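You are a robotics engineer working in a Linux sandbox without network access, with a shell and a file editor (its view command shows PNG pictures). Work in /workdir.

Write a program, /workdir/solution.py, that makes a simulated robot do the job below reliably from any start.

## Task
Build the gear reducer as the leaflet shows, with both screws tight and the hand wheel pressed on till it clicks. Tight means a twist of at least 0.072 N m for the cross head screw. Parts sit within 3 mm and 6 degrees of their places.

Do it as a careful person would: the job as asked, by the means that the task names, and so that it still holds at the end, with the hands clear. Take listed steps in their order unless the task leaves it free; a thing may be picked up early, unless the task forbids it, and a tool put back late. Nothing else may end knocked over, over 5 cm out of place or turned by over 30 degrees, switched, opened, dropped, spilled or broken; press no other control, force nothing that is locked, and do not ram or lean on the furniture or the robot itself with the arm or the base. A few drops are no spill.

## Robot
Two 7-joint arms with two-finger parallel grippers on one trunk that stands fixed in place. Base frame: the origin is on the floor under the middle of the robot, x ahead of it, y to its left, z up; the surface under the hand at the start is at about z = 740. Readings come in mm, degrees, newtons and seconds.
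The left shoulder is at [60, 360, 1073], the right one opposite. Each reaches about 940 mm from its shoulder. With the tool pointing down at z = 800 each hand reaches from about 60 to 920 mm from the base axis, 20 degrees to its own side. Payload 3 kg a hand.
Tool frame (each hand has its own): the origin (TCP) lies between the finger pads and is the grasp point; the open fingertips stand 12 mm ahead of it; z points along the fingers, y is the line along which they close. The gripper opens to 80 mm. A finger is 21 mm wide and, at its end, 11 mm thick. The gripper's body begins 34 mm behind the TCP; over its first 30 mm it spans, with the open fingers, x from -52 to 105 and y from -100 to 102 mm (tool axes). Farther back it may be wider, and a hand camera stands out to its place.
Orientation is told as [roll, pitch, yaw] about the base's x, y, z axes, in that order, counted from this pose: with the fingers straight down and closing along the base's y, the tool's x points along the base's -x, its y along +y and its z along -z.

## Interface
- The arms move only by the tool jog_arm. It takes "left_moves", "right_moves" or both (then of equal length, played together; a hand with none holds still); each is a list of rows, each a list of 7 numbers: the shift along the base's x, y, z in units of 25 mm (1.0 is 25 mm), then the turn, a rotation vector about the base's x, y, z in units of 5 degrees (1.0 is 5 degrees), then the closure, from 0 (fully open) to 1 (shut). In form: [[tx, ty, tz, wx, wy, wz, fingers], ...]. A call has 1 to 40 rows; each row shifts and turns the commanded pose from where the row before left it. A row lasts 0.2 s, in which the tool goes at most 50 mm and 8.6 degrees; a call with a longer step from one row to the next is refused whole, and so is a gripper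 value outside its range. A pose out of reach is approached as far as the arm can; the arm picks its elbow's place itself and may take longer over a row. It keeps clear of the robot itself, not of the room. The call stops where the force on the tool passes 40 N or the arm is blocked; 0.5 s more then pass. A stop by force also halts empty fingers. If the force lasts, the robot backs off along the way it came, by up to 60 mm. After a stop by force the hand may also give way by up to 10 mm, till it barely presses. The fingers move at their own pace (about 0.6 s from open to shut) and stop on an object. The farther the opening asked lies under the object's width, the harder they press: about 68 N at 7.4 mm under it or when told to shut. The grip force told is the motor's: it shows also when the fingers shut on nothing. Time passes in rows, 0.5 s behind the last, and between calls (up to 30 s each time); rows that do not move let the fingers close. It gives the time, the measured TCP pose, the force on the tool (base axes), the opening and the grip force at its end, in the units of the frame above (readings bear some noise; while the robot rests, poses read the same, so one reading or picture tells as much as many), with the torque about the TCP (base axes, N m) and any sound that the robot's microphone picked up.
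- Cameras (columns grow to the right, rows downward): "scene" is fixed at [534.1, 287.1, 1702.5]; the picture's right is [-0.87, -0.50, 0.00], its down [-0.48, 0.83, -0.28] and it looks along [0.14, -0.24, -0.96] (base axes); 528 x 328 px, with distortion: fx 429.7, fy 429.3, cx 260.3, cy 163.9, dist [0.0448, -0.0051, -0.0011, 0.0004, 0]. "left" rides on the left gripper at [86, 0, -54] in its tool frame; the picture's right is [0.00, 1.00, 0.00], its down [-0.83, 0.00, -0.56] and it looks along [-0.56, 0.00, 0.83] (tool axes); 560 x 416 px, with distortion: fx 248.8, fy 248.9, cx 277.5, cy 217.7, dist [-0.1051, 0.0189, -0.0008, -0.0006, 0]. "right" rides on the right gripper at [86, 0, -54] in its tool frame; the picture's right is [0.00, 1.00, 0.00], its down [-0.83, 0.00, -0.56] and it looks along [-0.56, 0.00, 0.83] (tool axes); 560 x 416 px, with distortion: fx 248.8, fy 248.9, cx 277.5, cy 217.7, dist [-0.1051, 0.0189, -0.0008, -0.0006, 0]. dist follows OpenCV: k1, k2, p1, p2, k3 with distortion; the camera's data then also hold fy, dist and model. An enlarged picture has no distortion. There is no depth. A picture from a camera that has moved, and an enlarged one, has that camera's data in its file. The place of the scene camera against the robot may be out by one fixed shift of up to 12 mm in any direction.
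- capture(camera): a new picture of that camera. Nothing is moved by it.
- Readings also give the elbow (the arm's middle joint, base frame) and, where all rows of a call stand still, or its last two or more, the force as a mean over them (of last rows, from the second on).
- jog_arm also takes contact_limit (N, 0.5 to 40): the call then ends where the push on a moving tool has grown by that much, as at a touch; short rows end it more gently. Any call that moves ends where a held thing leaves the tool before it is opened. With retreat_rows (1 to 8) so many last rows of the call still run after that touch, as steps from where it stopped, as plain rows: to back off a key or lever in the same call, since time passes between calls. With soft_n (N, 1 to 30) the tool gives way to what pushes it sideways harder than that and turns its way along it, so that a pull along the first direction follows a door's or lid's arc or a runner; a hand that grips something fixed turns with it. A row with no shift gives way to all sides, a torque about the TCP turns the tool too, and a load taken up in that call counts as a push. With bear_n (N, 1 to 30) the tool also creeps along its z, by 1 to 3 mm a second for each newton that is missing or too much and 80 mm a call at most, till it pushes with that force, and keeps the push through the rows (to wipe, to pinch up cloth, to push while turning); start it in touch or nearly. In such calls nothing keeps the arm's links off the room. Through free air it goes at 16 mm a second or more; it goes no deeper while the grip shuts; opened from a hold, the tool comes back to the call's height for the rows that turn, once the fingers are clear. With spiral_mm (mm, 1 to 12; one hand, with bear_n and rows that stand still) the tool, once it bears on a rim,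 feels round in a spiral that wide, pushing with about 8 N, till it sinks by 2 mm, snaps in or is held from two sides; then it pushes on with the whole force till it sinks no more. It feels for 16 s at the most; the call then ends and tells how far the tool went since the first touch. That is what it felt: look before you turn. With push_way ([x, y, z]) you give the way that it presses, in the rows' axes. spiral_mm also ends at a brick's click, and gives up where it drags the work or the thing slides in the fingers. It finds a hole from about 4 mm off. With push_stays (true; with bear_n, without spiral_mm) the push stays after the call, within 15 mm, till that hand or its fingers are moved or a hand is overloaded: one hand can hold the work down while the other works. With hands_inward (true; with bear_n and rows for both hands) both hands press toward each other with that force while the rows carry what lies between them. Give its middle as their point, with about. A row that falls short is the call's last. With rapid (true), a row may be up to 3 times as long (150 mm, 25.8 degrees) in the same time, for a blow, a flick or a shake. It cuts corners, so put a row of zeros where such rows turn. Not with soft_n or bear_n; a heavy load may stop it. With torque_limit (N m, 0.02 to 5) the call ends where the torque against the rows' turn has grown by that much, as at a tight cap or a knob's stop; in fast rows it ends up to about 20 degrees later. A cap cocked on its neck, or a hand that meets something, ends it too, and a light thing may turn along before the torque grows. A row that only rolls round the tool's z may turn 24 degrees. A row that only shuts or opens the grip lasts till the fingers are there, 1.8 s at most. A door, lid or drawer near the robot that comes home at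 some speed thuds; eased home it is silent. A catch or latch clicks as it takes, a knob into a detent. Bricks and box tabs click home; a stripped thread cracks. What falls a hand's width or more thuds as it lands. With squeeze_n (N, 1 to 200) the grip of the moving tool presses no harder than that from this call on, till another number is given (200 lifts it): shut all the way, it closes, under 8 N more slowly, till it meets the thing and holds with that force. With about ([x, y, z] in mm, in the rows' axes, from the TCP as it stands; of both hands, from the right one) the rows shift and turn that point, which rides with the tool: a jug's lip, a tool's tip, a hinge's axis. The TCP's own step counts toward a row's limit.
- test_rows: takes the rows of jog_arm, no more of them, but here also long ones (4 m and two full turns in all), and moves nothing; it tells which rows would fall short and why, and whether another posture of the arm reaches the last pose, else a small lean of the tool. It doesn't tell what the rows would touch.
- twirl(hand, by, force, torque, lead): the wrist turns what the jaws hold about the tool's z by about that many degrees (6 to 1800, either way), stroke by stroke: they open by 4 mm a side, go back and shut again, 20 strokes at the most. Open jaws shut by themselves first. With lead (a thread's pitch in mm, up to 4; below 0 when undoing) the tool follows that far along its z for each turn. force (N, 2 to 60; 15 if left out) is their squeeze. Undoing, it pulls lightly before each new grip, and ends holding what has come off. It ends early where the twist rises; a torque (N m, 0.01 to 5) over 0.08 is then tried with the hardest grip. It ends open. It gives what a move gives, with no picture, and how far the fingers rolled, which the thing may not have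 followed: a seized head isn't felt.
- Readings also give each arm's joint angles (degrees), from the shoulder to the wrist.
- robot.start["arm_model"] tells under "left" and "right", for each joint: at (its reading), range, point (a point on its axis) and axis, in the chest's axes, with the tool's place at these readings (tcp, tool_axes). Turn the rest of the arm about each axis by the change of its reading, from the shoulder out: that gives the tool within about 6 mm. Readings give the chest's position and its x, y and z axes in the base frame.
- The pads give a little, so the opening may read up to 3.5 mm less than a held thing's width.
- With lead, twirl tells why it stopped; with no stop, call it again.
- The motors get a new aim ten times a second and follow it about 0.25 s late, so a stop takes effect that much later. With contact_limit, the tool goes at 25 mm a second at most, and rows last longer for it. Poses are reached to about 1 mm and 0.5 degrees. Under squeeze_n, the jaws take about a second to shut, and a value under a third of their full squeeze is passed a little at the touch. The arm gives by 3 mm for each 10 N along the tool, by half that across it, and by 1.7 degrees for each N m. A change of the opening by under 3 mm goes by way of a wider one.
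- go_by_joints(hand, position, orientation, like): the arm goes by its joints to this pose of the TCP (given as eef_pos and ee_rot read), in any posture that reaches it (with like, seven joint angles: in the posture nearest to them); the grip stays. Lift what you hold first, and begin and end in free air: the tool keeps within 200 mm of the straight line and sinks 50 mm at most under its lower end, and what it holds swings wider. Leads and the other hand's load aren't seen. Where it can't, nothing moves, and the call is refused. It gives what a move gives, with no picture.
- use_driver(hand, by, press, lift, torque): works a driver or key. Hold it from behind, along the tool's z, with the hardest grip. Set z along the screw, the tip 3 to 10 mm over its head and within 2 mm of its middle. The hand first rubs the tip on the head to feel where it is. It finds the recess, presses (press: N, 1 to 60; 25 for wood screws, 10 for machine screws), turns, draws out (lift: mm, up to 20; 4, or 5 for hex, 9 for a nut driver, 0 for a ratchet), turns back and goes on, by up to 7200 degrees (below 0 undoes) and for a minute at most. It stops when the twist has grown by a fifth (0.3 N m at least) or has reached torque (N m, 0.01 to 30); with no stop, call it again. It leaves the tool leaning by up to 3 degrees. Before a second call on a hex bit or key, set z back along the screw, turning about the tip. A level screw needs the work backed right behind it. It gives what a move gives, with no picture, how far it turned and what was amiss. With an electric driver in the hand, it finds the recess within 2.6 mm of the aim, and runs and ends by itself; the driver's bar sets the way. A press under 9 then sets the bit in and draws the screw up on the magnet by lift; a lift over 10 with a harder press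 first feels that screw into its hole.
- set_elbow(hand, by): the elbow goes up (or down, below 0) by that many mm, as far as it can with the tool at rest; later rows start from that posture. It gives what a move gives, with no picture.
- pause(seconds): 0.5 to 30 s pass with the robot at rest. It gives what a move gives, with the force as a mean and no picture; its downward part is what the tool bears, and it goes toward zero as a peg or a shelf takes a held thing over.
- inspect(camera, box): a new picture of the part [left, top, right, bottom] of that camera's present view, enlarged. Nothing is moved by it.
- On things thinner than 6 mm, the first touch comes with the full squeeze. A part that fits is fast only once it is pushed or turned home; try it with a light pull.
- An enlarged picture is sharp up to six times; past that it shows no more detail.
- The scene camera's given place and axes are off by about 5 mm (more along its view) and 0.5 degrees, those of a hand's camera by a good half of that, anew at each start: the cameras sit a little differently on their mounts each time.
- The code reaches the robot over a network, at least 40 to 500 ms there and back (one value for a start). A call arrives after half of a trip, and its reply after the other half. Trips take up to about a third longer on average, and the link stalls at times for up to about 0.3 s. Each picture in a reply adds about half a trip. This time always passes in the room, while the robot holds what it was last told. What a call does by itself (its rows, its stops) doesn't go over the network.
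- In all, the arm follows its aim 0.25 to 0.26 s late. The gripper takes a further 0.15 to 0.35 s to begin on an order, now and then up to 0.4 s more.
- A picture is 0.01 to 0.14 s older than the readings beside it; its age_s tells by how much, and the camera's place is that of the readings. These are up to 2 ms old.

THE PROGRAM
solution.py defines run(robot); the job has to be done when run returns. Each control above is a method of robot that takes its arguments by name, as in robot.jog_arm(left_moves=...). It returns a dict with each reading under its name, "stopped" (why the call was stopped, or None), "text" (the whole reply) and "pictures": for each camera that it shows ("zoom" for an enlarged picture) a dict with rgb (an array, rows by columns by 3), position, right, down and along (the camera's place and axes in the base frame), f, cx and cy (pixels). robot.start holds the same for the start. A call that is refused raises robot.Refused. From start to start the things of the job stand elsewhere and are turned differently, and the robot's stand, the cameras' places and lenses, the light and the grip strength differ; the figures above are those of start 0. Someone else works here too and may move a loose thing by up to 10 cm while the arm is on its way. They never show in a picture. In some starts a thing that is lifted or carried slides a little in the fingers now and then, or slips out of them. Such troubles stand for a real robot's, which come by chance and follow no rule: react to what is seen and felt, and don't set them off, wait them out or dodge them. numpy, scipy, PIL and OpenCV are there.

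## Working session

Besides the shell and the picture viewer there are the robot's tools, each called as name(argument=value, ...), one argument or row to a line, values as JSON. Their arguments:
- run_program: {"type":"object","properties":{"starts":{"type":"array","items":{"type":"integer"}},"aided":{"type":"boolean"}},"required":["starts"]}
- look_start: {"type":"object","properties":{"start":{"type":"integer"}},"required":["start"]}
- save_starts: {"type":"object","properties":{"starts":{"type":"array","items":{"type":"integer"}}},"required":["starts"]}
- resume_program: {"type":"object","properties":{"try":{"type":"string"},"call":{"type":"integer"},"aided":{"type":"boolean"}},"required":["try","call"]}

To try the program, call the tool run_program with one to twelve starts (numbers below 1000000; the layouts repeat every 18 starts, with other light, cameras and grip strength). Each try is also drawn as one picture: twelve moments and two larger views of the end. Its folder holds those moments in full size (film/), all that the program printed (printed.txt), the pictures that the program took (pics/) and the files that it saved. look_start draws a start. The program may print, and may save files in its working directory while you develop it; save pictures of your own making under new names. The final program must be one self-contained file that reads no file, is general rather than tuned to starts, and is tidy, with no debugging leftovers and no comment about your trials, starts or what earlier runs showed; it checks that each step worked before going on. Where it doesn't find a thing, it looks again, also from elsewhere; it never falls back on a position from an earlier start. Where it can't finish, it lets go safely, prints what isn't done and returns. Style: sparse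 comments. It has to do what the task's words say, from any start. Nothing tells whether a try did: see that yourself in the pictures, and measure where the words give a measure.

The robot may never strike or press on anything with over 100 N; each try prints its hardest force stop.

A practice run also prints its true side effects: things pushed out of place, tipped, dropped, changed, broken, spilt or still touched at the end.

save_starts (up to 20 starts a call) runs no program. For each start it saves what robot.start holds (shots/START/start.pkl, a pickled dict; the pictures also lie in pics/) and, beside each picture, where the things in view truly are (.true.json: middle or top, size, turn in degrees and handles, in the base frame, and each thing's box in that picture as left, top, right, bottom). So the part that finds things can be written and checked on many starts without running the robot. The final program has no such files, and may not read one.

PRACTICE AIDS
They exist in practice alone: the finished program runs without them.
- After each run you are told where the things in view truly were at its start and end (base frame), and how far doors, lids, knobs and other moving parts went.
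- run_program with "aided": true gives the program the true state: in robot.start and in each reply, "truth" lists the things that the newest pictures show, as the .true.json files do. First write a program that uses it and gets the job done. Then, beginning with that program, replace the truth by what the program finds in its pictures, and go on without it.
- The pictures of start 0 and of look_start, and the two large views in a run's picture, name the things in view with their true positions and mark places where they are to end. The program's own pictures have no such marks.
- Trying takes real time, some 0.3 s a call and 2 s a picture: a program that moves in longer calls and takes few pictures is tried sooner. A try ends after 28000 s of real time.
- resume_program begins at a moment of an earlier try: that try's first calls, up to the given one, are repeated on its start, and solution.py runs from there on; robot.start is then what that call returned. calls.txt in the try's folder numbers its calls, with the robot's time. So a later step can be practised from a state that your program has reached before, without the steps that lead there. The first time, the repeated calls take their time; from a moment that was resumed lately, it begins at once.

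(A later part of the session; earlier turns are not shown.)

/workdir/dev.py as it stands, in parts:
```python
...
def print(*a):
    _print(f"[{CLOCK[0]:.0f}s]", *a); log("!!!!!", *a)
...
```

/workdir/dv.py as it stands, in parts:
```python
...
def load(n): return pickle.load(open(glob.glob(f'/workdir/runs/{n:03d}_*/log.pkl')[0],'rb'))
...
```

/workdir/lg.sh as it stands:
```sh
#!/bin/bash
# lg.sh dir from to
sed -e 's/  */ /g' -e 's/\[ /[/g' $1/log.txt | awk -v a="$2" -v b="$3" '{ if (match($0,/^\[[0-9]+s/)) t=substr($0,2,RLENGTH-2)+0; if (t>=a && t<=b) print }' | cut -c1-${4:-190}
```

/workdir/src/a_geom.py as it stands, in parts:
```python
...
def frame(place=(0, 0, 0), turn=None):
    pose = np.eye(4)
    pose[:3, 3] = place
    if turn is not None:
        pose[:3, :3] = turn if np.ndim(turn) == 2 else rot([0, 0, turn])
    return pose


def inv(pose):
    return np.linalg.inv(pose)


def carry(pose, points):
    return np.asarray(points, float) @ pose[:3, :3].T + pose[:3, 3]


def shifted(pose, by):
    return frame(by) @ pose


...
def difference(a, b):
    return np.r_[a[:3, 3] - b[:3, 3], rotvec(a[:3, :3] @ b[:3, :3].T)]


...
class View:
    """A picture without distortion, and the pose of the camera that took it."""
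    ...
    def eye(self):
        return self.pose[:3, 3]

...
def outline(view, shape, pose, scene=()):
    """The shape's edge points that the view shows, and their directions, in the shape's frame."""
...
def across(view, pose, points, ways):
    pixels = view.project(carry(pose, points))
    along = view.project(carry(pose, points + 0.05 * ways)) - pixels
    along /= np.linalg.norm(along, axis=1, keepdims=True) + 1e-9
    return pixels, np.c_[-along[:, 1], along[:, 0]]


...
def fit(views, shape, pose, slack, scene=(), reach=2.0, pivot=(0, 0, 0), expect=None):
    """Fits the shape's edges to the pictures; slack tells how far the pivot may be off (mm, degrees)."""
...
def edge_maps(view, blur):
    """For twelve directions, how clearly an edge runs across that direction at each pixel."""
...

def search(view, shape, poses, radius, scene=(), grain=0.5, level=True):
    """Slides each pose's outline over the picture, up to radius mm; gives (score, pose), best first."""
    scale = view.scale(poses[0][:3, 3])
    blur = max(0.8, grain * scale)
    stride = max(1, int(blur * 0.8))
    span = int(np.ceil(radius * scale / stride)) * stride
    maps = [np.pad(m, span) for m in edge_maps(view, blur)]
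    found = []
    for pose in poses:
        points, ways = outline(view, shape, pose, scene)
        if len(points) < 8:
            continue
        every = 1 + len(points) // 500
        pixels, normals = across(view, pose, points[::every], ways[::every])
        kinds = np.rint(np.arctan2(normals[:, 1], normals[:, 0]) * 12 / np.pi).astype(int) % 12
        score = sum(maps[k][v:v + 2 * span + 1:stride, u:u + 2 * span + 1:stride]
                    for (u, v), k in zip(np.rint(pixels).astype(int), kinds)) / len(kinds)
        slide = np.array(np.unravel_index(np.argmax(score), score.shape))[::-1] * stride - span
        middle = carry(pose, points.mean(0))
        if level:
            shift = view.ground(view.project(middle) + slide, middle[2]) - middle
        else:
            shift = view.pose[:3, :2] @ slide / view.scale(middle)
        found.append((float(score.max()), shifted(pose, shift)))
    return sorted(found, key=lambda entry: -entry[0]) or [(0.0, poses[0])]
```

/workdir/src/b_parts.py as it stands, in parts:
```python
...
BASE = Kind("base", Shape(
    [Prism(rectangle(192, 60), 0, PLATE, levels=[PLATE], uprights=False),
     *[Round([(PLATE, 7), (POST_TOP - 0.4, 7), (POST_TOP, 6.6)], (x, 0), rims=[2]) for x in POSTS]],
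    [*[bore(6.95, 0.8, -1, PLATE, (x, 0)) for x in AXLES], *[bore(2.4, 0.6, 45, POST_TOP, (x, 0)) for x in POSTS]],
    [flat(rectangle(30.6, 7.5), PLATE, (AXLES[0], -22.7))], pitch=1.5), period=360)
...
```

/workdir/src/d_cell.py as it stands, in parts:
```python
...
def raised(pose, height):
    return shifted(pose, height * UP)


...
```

View /workdir/pics/s.png

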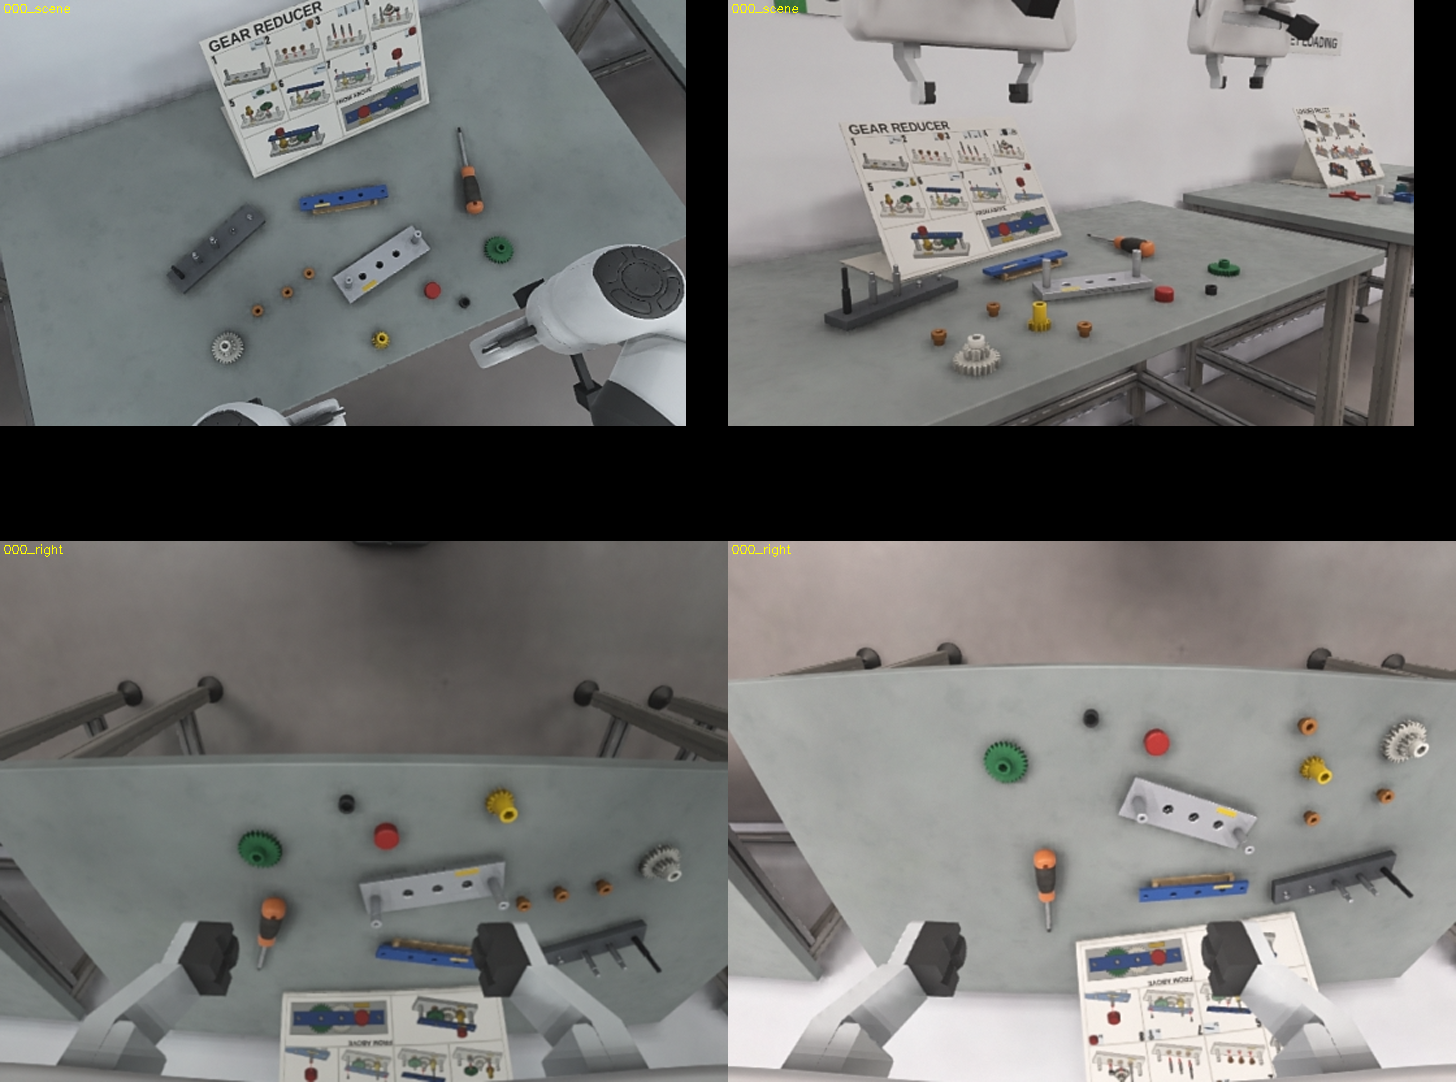

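```bash
cd /workdir; cp -r src src_bak1; python3 - <<'E'
import re
p='src/a_geom.py'; s=open(p).read()
i=s.index('def search(')
s=s[:i]+'''def search(view, shape, poses, radius, scene=(), grain=0.5, level=True):
    """Shifts each pose by up to radius mm, level or across the view; gives (score, pose), best first."""
    scale = view.scale(poses[0][:3, 3])
    blur = max(0.8, grain * scale)
    maps = np.pad(edge_maps(view, blur), ((0, 0), (1, 1), (1, 1)))
    steps = np.linspace(-radius, radius, 2 * int(np.ceil(radius * scale / max(1.0, 0.8 * blur))) + 1)
    shifts = np.array(list(itertools.product(steps, steps))) @ (np.eye(3) if level else view.pose[:3, :3].T)[:2]
    moves = (shifts @ view.pose[:3, :3]).astype(np.float32)
    found = []
    for pose in poses:
        points, ways = outline(view, shape, pose, scene)
        if len(points) < 8:
            continue
        every = 1 + len(points) // 500
        normals = across(view, pose, points[::every], ways[::every])[1]
        kinds = np.rint(np.arctan2(normals[:, 1], normals[:, 0]) * 12 / np.pi).astype(int) % 12
        local = carry(inv(view.pose) @ pose, points[::every]).astype(np.float32)
        x, y, depth = (local[:, k] + moves[:, k, None] for k in range(3))
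        u, v = (np.clip(float(view.f) * a / depth + float(centre + 1.5), 0, size + 1).astype(np.int32)
                for a, centre, size in zip((x, y), view.centre, view.size.tolist()))
        score = maps[kinds, v, u].mean(1)
        found.append((float(score.max()), shifted(pose, shifts[np.argmax(score)])))
    return sorted(found, key=lambda entry: -entry[0]) or [(0.0, poses[0])]
'''
open(p,'w').write(s)
E
cat > t18.py <<'E'
import pickle, glob, numpy as np, time, sys
exec("".join(open(f).read() for f in sorted(glob.glob("src/[a-y]_*.py"))))
def note(*a, **k): pass
np.set_printoptions(precision=2, suppress=True)
def mk(n):
    return View(dict(f=n['f'],cx=n['centre'][0],cy=n['centre'][1],rgb=n['rgb']),n['pose'])
N=pickle.load(open("runs/028_start6/notes.pkl","rb"))
for i,n in enumerate(N):
    if n['txt'].startswith('base'):
        v=mk(n); t=time.time()
        r=search(v,BASE.shape,[n['poses'][0]@frame(turn=a) for a in (0,-1,1)],10)
        f=fit([v],BASE.shape,r[0][1],[3,3,1,.3,.3,1],(),1.5)
        print(i,n['txt'],'|',round(r[0][0],2),round(f.support,2),difference(f.pose,n['poses'][0]),round(time.time()-t,2))
E
python3 t18.py; grep -a "identify base\|truth reducer" runs/028_start6/log.txt | head
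```

```text
13 base 0.31 0.37 [-1.51  2.79 -2.62  0.3  -0.63 -0.48] | 0.28 0.52 [-2.   -3.23 -3.22 -0.68  0.   -0.24] 0.72
18 base 0.41 0.39 [-0.72  2.88 -2.11  0.32 -0.14 -0.31] | 0.34 0.4 [ 0.17 -1.02 -0.86  0.16  1.05  0.31] 0.66
21 base 0.58 0.78 [ 0.32 -1.55 -0.06 -0.45 -0.1  -0.33] | 0.48 0.64 [-0.01 -0.   -0.   -0.01 -0.01 -0.02] 0.69
22 base 0.55 0.80 [ 0.13  0.77  2.26 -0.39 -0.07  0.43] | 0.54 0.69 [-0.01 -0.    0.01 -0.01 -0.   -0.  ] 0.72
26 base 0.63 0.88 [-0.19  0.9   0.08  0.49  0.51 -0.17] | 0.41 0.59 [-0.13  0.13  0.15  0.03  0.14  0.03] 0.78
27 base 0.65 0.87 [-0.53 -0.77  0.38  0.11  0.83  0.21] | 0.48 0.61 [-0.02 -0.01 -0.03 -0.03  0.02  0.02] 0.91
31 base 0.69 0.86 [-0.67 -0.68 -1.22 -0.31 -0.64  0.23] | 0.28 0.36 [-0.43 -1.84 -0.49  0.39 -0.08 -0.16] 0.74
32 base 0.61 0.81 [ 0.3   1.34  0.72 -0.25  0.03 -0.14] | 0.34 0.39 [-0.12 -1.12 -0.01  0.33  0.03  0.01] 0.68
36 base 0.46 0.67 [ 1.83 -0.75 -2.81  0.29 -2.01  0.12] | 0.3 0.45 [-0.15  0.24 -0.74 -0.05  0.55 -0.15] 0.66
37 base 0.59 0.82 [-0.55  0.79  1.91 -0.12 -0.4  -0.79] | 0.25 0.41 [0.06 0.09 0.19 0.04 0.12 0.  ] 0.67
41 base 0.62 0.83 [-0.17 -0.49 -1.02  0.04 -0.06  0.18] | 0.4 0.51 [-0.62 -0.09 -2.21 -0.6   0.75  0.63] 0.72
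42 base 0.63 0.82 [ 1.87 -0.73  1.88  0.18 -0.69 -0.1 ] | 0.36 0.53 [-0.4  -0.04  0.34  0.01  0.26  0.12] 0.74
44 base 0.59 0.76 [ 0.83  1.15 -1.5   0.16 -0.36 -0.16] | 0.22 0.36 [-0.19  0.82 -1.32 -0.02  0.13 -0.18] 0.59
45 base 0.59 0.76 [-0.32 -0.51 -1.69 -0.1  -0.46  0.01] | 0.25 0.37 [-0.4   0.19 -0.08 -0.02  0.06 -0.16] 0.62
47 base 0.57 0.85 [ 1.09  0.24  1.38  0.15 -0.24 -0.02] | 0.39 0.57 [-0.25 -0.17  0.19 -0.15  0.04 -0.  ] 0.71
48 base 0.59 0.82 [-1.36 -0.05  0.59  0.12  0.1   0.93] | 0.32 0.38 [ 0.03 -0.25 -1.17 -0.26  0.05  0.15] 0.54
[9s #8] n000 identify base 0.64 0.89 [645.22  16.96 740.25] -95.94
[403s #210] n014 identify base 0.63 0.88 [641.73  18.38 741.36] -95.98
[453s #231] n019 identify base 0.65 0.87 [643.39  18.41 739.46] -95.88
      truth reducer base [643.0, 18.0, 769.0] foot/top [740.0, 799.0] yaw -96.0 tilt 0
      truth reducer base [643.0, 18.0, 769.0] foot/top [740.0, 799.0] yaw -96.0 tilt 0
      truth reducer base [643.0, 18.0, 769.0] foot/top [740.0, 799.0] yaw -96.0 tilt 0
      truth reducer base [640.0, 18.0, 769.0] foot/top [740.0, 799.0] yaw -96.0 tilt 0
      truth reducer base [641.0, 18.0, 769.0] foot/top [740.0, 799.0] yaw -96.0 tilt 0
      truth reducer base [641.0, 18.0, 769.0] foot/top [740.0, 799.0] yaw -96.0 tilt 0
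      truth reducer base [640.0, 18.0, 769.0] foot/top [740.0, 799.0] yaw -95.0 tilt 0
```

```bash
cd /workdir; cat > t18.py <<'E'
import pickle, glob, numpy as np, time, sys
exec("".join(open(f).read() for f in sorted(glob.glob("src/[a-y]_*.py"))))
def note(*a, **k): pass
np.set_printoptions(precision=2, suppress=True)
def mk(n):
    return View(dict(f=n['f'],cx=n['centre'][0],cy=n['centre'][1],rgb=n['rgb']),n['pose'])
N=pickle.load(open("runs/028_start6/notes.pkl","rb"))
for i,n in enumerate(N[:23]):
    if n['txt'].startswith('base'):
        v=mk(n); t=time.time()
        P=frame([643,18,740],-96)
        r=search(v,BASE.shape,[raised(P,h) for h in range(-10,7,2)],10)
        print([(round(s,2),difference(p,P)[:3]) for s,p in r[:4]])
        f=fit([v],BASE.shape,r[0][1],[3,3,1,.3,.3,1],(),1.5)
        print(i,n['txt'],'|',round(r[0][0],2),round(f.support,2),difference(f.pose,P),round(time.time()-t,2), v.eye)
E
python3 t18.py; ./lg.sh runs/028_start6 360 470 170 | cut -c1-170 | head -40
```

```text
[(0.41, array([-1.6, -1.2, -8. ])), (0.41, array([-0.8, -1.6, -6. ])), (0.38, array([ -2.8,  -1.2, -10. ])), (0.32, array([ 0. , -1.2, -4. ]))]
13 base 0.31 0.37 [-1.51  2.79 -2.62  0.3  -0.63 -0.48] | 0.41 0.57 [-2.18 -1.59 -7.02 -0.53  0.54 -0.52] 1.64 [718.58  95.49 853.77]
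[(0.47, array([-0.8,  0. , -6. ])), (0.43, array([ 0.4,  0. , -8. ])), (0.4, array([-1.2,  1.2, -4. ])), (0.35, array([  1.2,  -0.4, -10. ]))]
18 base 0.41 0.39 [-0.72  2.88 -2.11  0.32 -0.14 -0.31] | 0.47 0.65 [-0.53 -0.46 -5.85 -0.82  0.36 -0.23] 1.18 [584.17 107.61 853.77]
[(0.48, array([ 0.4, -0.8,  0. ])), (0.43, array([ 1.6, -1.2, -2. ])), (0.36, array([-0.4,  0.4,  2. ])), (0.32, array([ 2.4, -1.2, -4. ]))]
21 base 0.58 0.78 [ 0.32 -1.55 -0.06 -0.45 -0.1  -0.33] | 0.48 0.64 [ 0.69 -1.14 -0.06 -0.44 -0.09 -0.22] 1.08 [586.19 106.81 853.01]
[(0.53, array([0., 0., 2.])), (0.51, array([ 1.2, -0.4,  0. ])), (0.44, array([-0.4,  0.4,  4. ])), (0.39, array([-0.4,  3.2,  6. ]))]
22 base 0.55 0.80 [ 0.13  0.77  2.26 -0.39 -0.07  0.43] | 0.53 0.69 [ 0.8  -0.26  1.87 -0.39 -0.07  0.22] 1.07 [585.68 108.27 877.35]
[376s #197] n011 locate bush 0.67 0.98 [-1.73 0.5 0.07 0.25 -0.25 0.2 ]
[378s #198] pick bush left 12.66 (np.float64(-139.8566969180394), array([5.41, -6.37, 0. ])) 174.09 [-0.96 -0.81 21.91]
[384s #201] gripped 18.40 [0.4 -0.1 0.7]
[389s #204] n012 in hand bush 0.60 0.96 [-0.04 0.04 -1.66 0.19 0.06 0.03]
[389s #205] n013 base 0.31 0.37 [-1.51 2.79 -2.62 0.3 -0.63 -0.48]
!!!!! Trying again: the base is not where it was.
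[403s #209] blob base 0.59 [642.01 23.2 ] 83.96
[403s #210] n014 identify base 0.63 0.88 [641.73 18.38 741.36] -95.98
[403s #211] n015 in hand bush 0.55 0.92 [-0.14 0.03 0.12 -0.03 0.02 -0. ]
[403s #211] set down 0.00 1.35 [660. 460. 740.]
!!!!! Trying again: the bush can't be brought home with this hold.
[425s #218] n016 locate bush 0.64 0.93 [-0.2 -0.69 0.55 0. 0.22 -0.18]
[428s #219] pick bush left 12.15 (np.float64(-0.19844985587683503), array([0.03, 8.22, -0. ])) 159.01 [-0.96 -0.81 21.91]
[433s #222] gripped 18.10 [0.5 0. -0.2]
[440s #225] n017 in hand bush 0.51 0.95 [1. 0. -0.34 0.19 0.09 0.03]
[440s #226] n018 base 0.41 0.39 [-0.72 2.88 -2.11 0.32 -0.14 -0.31]
!!!!! Trying again: the base is not where it was.
[453s #230] blob base 0.57 [643.25 23.45] 84.05
[453s #231] n019 identify base 0.65 0.87 [643.39 18.41 739.46] -95.88
[466s #234] n020 in hand bush 0.50 0.95 [0.1 -0. -0.06 -0.11 0.04 -0.01]
[466s #235] n021 base 0.58 0.78 [0.32 -1.55 -0.06 -0.45 -0.1 -0.33]
```

```bash
cd /workdir; sed -n 200,207p runs/028_start6/calls.txt | cut -c1-400; ls runs/028_start6/pics | sed -n 20,60p | tr '\n' ' '; cat exp2.py | head -70
```

```text
200 381.3 s jog_arm
201 383.6 s jog_arm
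202 385.3 s jog_arm
203 388.9 s jog_arm
204 389.1 s inspect
205 390.2 s inspect
206 393.6 s jog_arm
207 399.1 s jog_arm
014_zoom.png 015_zoom.json 015_zoom.png 017_zoom.json 017_zoom.png 018_zoom.json 018_zoom.png 019_zoom.json 019_zoom.png 021_zoom.json 021_zoom.png 022_zoom.json 022_zoom.png 026_left.json 026_left.png 027_zoom.json 027_zoom.png 234_zoom.json 234_zoom.png 241_zoom.json 241_zoom.png 242_zoom.json 242_zoom.png 247_right.json 247_right.png 248_zoom.json 248_zoom.png 249_zoom.json 249_zoom.png 257_zoom.json 257_zoom.png 264_zoom.json 264_zoom.png 265_zoom.json 265_zoom.png 270_right.json 270_right.png 271_zoom.json 271_zoom.png 274_zoom.json 274_zoom.png def _run(robot):
    job = Job(robot); cell = job.cell
    job.prepare()
    arm = cell.arms[0]
    cell.park(cell.arms[1])
    for pitch, roll, opening in [(0,0,20),(12,0,20),(-12,0,20),(24,0,20),(-24,0,20),(-30,0,20),(-36,0,20),(-42,0,20),(36,0,20),(45,0,20),(50,0,20),(56,0,20),(0,10,30),(0,-20,30),(0,26,30)]:
        turn = rot([0,0,-90]) @ rot([roll,0,0]) @ tool_turn(0, pitch)
        low = lowest(frame([0,0,0], turn), hand_boxes(opening))
        p = frame([640, 500, TABLE - low], turn)
        arm.closure = 1 - opening / 80
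        try:
            if not pitch and not roll: cell.travel(arm, raised(p, 25))
            else: arm.go(raised(arm.pose, 25), raised(p, 25), pace=15)
            arm.go(raised(p, 6), pace=6); f0 = arm.rest(5); t0 = arm.reading("torque")
            out = []
            for h in np.arange(5, -22, -1.0):
                arm.follow([raised(p, h)] * 5); f = arm.reading("force") - f0
                if f[2] > 1.2: out.append((float(h), round(float(f[2]), 1)))
                if f[2] > 6: break
            log("TOUCH", pitch, roll, f"model {-low:.1f}", out, "T(tool)", turn.T @ (arm.reading("torque") - t0), "F(tool)", turn.T @ f, "z", arm.measured()[2, 3] - TABLE)
        except Trouble as t: log("TOUCH", pitch, roll, t)
    arm.go(raised(arm.pose, 60))
    try:
        for x, bush in zip(AXLES[:2], cell.every(BUSH)):
            BIAS[0] = 2.5 if x < -20 else -2.5
            job.build_in(bush, Seat(frame([x, 0, PLATE - 9]), ANY_TURN, 9))
        BIAS[0] = 0
        job.build_in(*cell.every(BRIDGE), Seat(frame([0, 0, POST_TOP]), [0], 9))
        for x, screw in zip(POSTS, cell.every(SCREW)):
            job.build_in(screw, Seat(frame([x, 0, POST_TOP - 1]), ANY_TURN, 9, drop=2))
            BIAS[0] = 2.2
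        for screw in cell.every(SCREW):
            job.tighten(screw)
    except Trouble as t: print(t)
```

```bash
cd /workdir; python3 - <<'E'
import json,pickle,numpy as np
np.set_printoptions(precision=2,suppress=True)
N=pickle.load(open("runs/028_start6/notes.pkl","rb"))
import glob
fs=sorted(glob.glob('runs/028_start6/pics/*zoom.json'))
k=[n for n in N]
print(len(fs),len(N))
for f,n in list(zip(fs[2:],N))[9:24]:
    d=json.load(open(f)); print(f[-14:],n['txt'][:22],np.array(d['position']),n['pose'][:3,3], np.array(d['position'])-n['pose'][:3,3])
E
```

```text
45 50
/022_zoom.json identify bush 0.63 0.9 [ 604.2  -21.3 1077.3] [ 606.72  -19.59 1078.43] [-2.52 -1.71 -1.13]
/027_zoom.json identify double gear 0 [ 615.3  279.2 1068. ] [ 617.14  278.05 1071.3 ] [-1.84  1.15 -3.3 ]
/234_zoom.json locate bush 0.67 0.98  [727.4 217.2 872.3] [726.6  218.76 875.11] [ 0.8  -1.56 -2.81]
/241_zoom.json in hand bush 0.60 0.96 [720.8  94.9 859.7] [ 85.85  -1.7  -56.86] [634.95  96.6  916.56]
/242_zoom.json base 0.31 0.37 [-1.51  [720.8  94.9 859.7] [718.58  95.49 853.77] [ 2.22 -0.59  5.93]
/248_zoom.json identify base 0.63 0.8 [ 606.3  -20.2 1076.7] [ 607.05  -19.71 1078.83] [-0.75 -0.49 -2.13]
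/249_zoom.json in hand bush 0.55 0.92 [ 342.4  451.1 1014.5] [ 85.85  -1.7  -56.86] [ 256.55  452.8  1071.36]
/257_zoom.json locate bush 0.64 0.93  [584.2 460.4 872.7] [585.   457.99 875.17] [-0.8   2.41 -2.47]
/264_zoom.json in hand bush 0.51 0.95 [584.1 107.1 858.7] [ 85.85  -1.7  -56.86] [498.25 108.8  915.56]
/265_zoom.json base 0.41 0.39 [-0.72  [584.2 107.1 858.7] [584.17 107.61 853.77] [ 0.03 -0.51  4.93]
/271_zoom.json identify base 0.65 0.8 [ 606.   -21.1 1078.6] [ 607.26  -19.58 1079.16] [-1.26 -1.52 -0.56]
/274_zoom.json in hand bush 0.50 0.95 [585.5 108.6 851. ] [ 85.85  -1.7  -56.86] [499.65 110.3  907.86]
/275_zoom.json base 0.58 0.78 [ 0.32  [585.5 108.7 851.2] [586.19 106.81 853.01] [-0.69  1.89 -1.81]
/283_zoom.json base 0.55 0.80 [ 0.13  [584.7 111.1 874.7] [585.68 108.27 877.35] [-0.98  2.83 -2.65]
/285_zoom.json lift bush 0.65 0.84 0. [678.6 249.7 860.8] [585.68 108.27 877.35] [ 92.92 141.43 -16.55]
```

```bash
cd /workdir; for d in runs/025_* runs/026_*; do grep -a -A6 "pick bridge" $d/log.txt | grep -a "pick\|gripped\|in hand\|set down\|!!!" | sed -e 's/  */ /g;s/np.float64//;s/array//' | head -8 | cut -c1-150 | sed "s/^/${d#runs/} /"; done 2>/dev/null | head -70
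```

```text
025_start14 [571s #211] pick bridge left 31.50 ((-100.81087434124379), ([-11.92, -18.91, 0. ])) 9.03 [-36.97 -2.69 10.93]
025_start14 [577s #214] gripped 26.40 [-0.1 0.2 0.4]
025_start14 [578s #216] n070 in hand bridge 0.21 0.28 [ 1.11 2.09 2.55 -1.1 0.05 -0.99]
025_start14 !!!!! Trying again: the bridge does not sit in the fingers as it should.
025_start14 [583s #218] n071 in hand bridge 0.21 0.34 [ 2.65 2.82 2.08 0.95 1.28 -1.58]
025_start14 !!!!! Trying again: the bridge does not sit in the fingers as it should.
025_start14 [585s #220] n072 in hand bridge 0.21 0.33 [ 2.57 2.82 2.13 1.14 1.25 -1.6 ]
025_start7 [64s #26] pick bridge left 31.16 ((-82.21829656330515), ([-13.25, -19.7 , 0. ])) 8.63 [-1.97 -2.32 10.86]
025_start7 !!!!! Trying again: the hand met something on its way to the bridge.
025_start7 [74s #32] pick bridge left 31.81 ((-82.3447574186297), ([-13.3 , -19.66, 0. ])) 8.52 [-1.97 -2.32 10.86]
025_start7 !!!!! Trying again: the hand met something on its way to the bridge.
025_start7 [83s #38] pick bridge left 32.82 ((-83.51695257946004), ([ -5.3 , -21.74, 0. ])) 7.32 [-0.97 -2.69 10.93]
025_start7 [88s #41] gripped 26.20 [-1. -0.6 2.8]
025_start7 [90s #43] n016 in hand bridge 0.23 0.81 [-0.37 -0.19 1.58 1.3 0.59 -3.07]
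025_start9 [558s #197] pick bridge left 11.57 ((-67.44023918900065), ([-7.44, -3.12, 0. ])) 17.36 [-1.25 0. 12.91]
025_start9 [564s #200] gripped 25.70 [-0.6 0.6 0.4]
025_start9 !!!!! Trying again: the left hand did not get where it was sent.
025_start9 !!!!! Trying again: there is no way to take the bridge to its place.
026_start0 [472s #188] pick bridge right 13.92 ((113.18148488555953), ([ 2.29, -5.56, 0. ])) 5.60 [18. -0.78 11.46]
026_start0 [478s #191] gripped 25.70 [1.1 0. 0.3]
026_start0 [479s #193] n066 in hand bridge 0.56 0.91 [-0.13 -0.02 -0.16 -0.23 -0.17 0.07]
026_start0 !!!!! Trying again: there is no room to set the bridge down.
026_start0 [482s #195] n067 in hand bridge 0.57 0.91 [ 0.03 0. -0.02 0.04 0.01 -0.01]
026_start16 [539s #215] pick bridge right 32.55 ((75.20590684262082), ([ 19.74, -17.89, 0. ])) 8.07 [39.05 -1.42 10.7 ]
026_start16 [544s #218] gripped 26.20 [ 0.7 -0.2 0.5]
026_start16 [546s #220] n068 in hand bridge 0.38 0.84 [ 0.54 0.11 0.41 -0.21 -0.2 -0.12]
026_start16 [546s #220] set down 0.20 1.38 [660. 240. 740.]
026_start16 [572s #229] pick bridge left 6.29 ((-94.50073108338536), ([-0.06, -0.02, 0. ])) 185.38 [ 0. 0. 13.]
026_start16 [577s #232] gripped 25.50 [-0.5 -0.7 -0.3]
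026_start16 [582s #235] n070 in hand bridge 0.55 0.89 [ 0.18 -0.03 0.7 0.25 0. 0.1 ]
026_start2 [504s #192] pick bridge right 22.05 ((86.43524889823078), ([ -0.79, -15.05, 0. ])) 9.63 [36. -1.94 11.24]
026_start2 [509s #195] gripped 26.60 [ 0.1 0. -0.4]
026_start2 [511s #197] n066 in hand bridge 0.55 0.77 [ 0.26 0.54 0.12 3.76 -0.01 -0.28]
026_start2 [511s #197] set down 1.00 1.52 [ 660. -260. 740.]
026_start2 !!!!! Trying again: the right hand did not get where it was sent.
026_start2 [532s #205] pick bridge right 7.28 ((90.73203964483284), ([ 0.11, 0.04, -0. ])) 38.38 [18. 0. 13.]
026_start2 [538s #208] gripped 25.10 [0.3 0.3 0.3]
026_start2 [543s #211] n069 in hand bridge 0.59 0.91 [ 0.03 -0.12 -0.03 -0.16 -0.26 -0.01]
026_start4 [97s #37] pick bridge left 13.03 ((-94.93166574845176), ([-0.34, -6.05, 0. ])) 8.95 [18. -0.78 11.46]
026_start4 [102s #40] gripped 25.30 [-0.3 0.6 0. ]
026_start4 [104s #42] n013 in hand bridge 0.54 0.94 [-0.35 -0.2 0.09 0.57 0.03 -0.21]
026_start4 [104s #42] set down 1.00 1.35 [660. 420. 740.]
026_start5 [487s #195] pick bridge left 12.40 ((-97.7286230688197), ([-0.04, -0.04, 0. ])) 6.56 [-18. 0. 13.]
026_start5 [492s #198] gripped 25.10 [-0.4 0.1 1. ]
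026_start5 [496s #201] n066 in hand bridge 0.58 0.96 [-0.04 -0.15 0.6 -0.01 0. 0.41]
026_start6 [499s #191] pick bridge right 8.37 ((56.535029125700504), ([-0.08, 0.05, 0. ])) 16.14 [18. 0. 13.]
026_start6 [504s #194] gripped 25.20 [ 0.1 -0.4 2.9]
026_start6 [508s #197] n066 in hand bridge 0.54 0.93 [ 0.5 0.04 1.18 -0.47 0.68 -0.21]
026_start8 [551s #225] pick bridge right 8.54 ((110.65381699959737), ([ 0.16, 0.11, -0. ])) 5.17 [0. 0. 8.]
026_start8 [557s #228] gripped 25.50 [ 0.6 -0.2 0.1]
026_start8 !!!!! Trying again: the right hand did not get where it was sent.
026_start9 [556s #202] pick bridge left 11.81 ((-67.35523861197616), ([-7.39, -3.1 , 0. ])) 15.52 [-1.25 0. 12.91]
026_start9 [562s #205] gripped 25.60 [ 0.1 -0.3 0.6]
026_start9 [568s #208] n068 in hand bridge 0.52 0.92 [ 1.16 -0.06 1.35 0.46 -0.04 -0.06]
```

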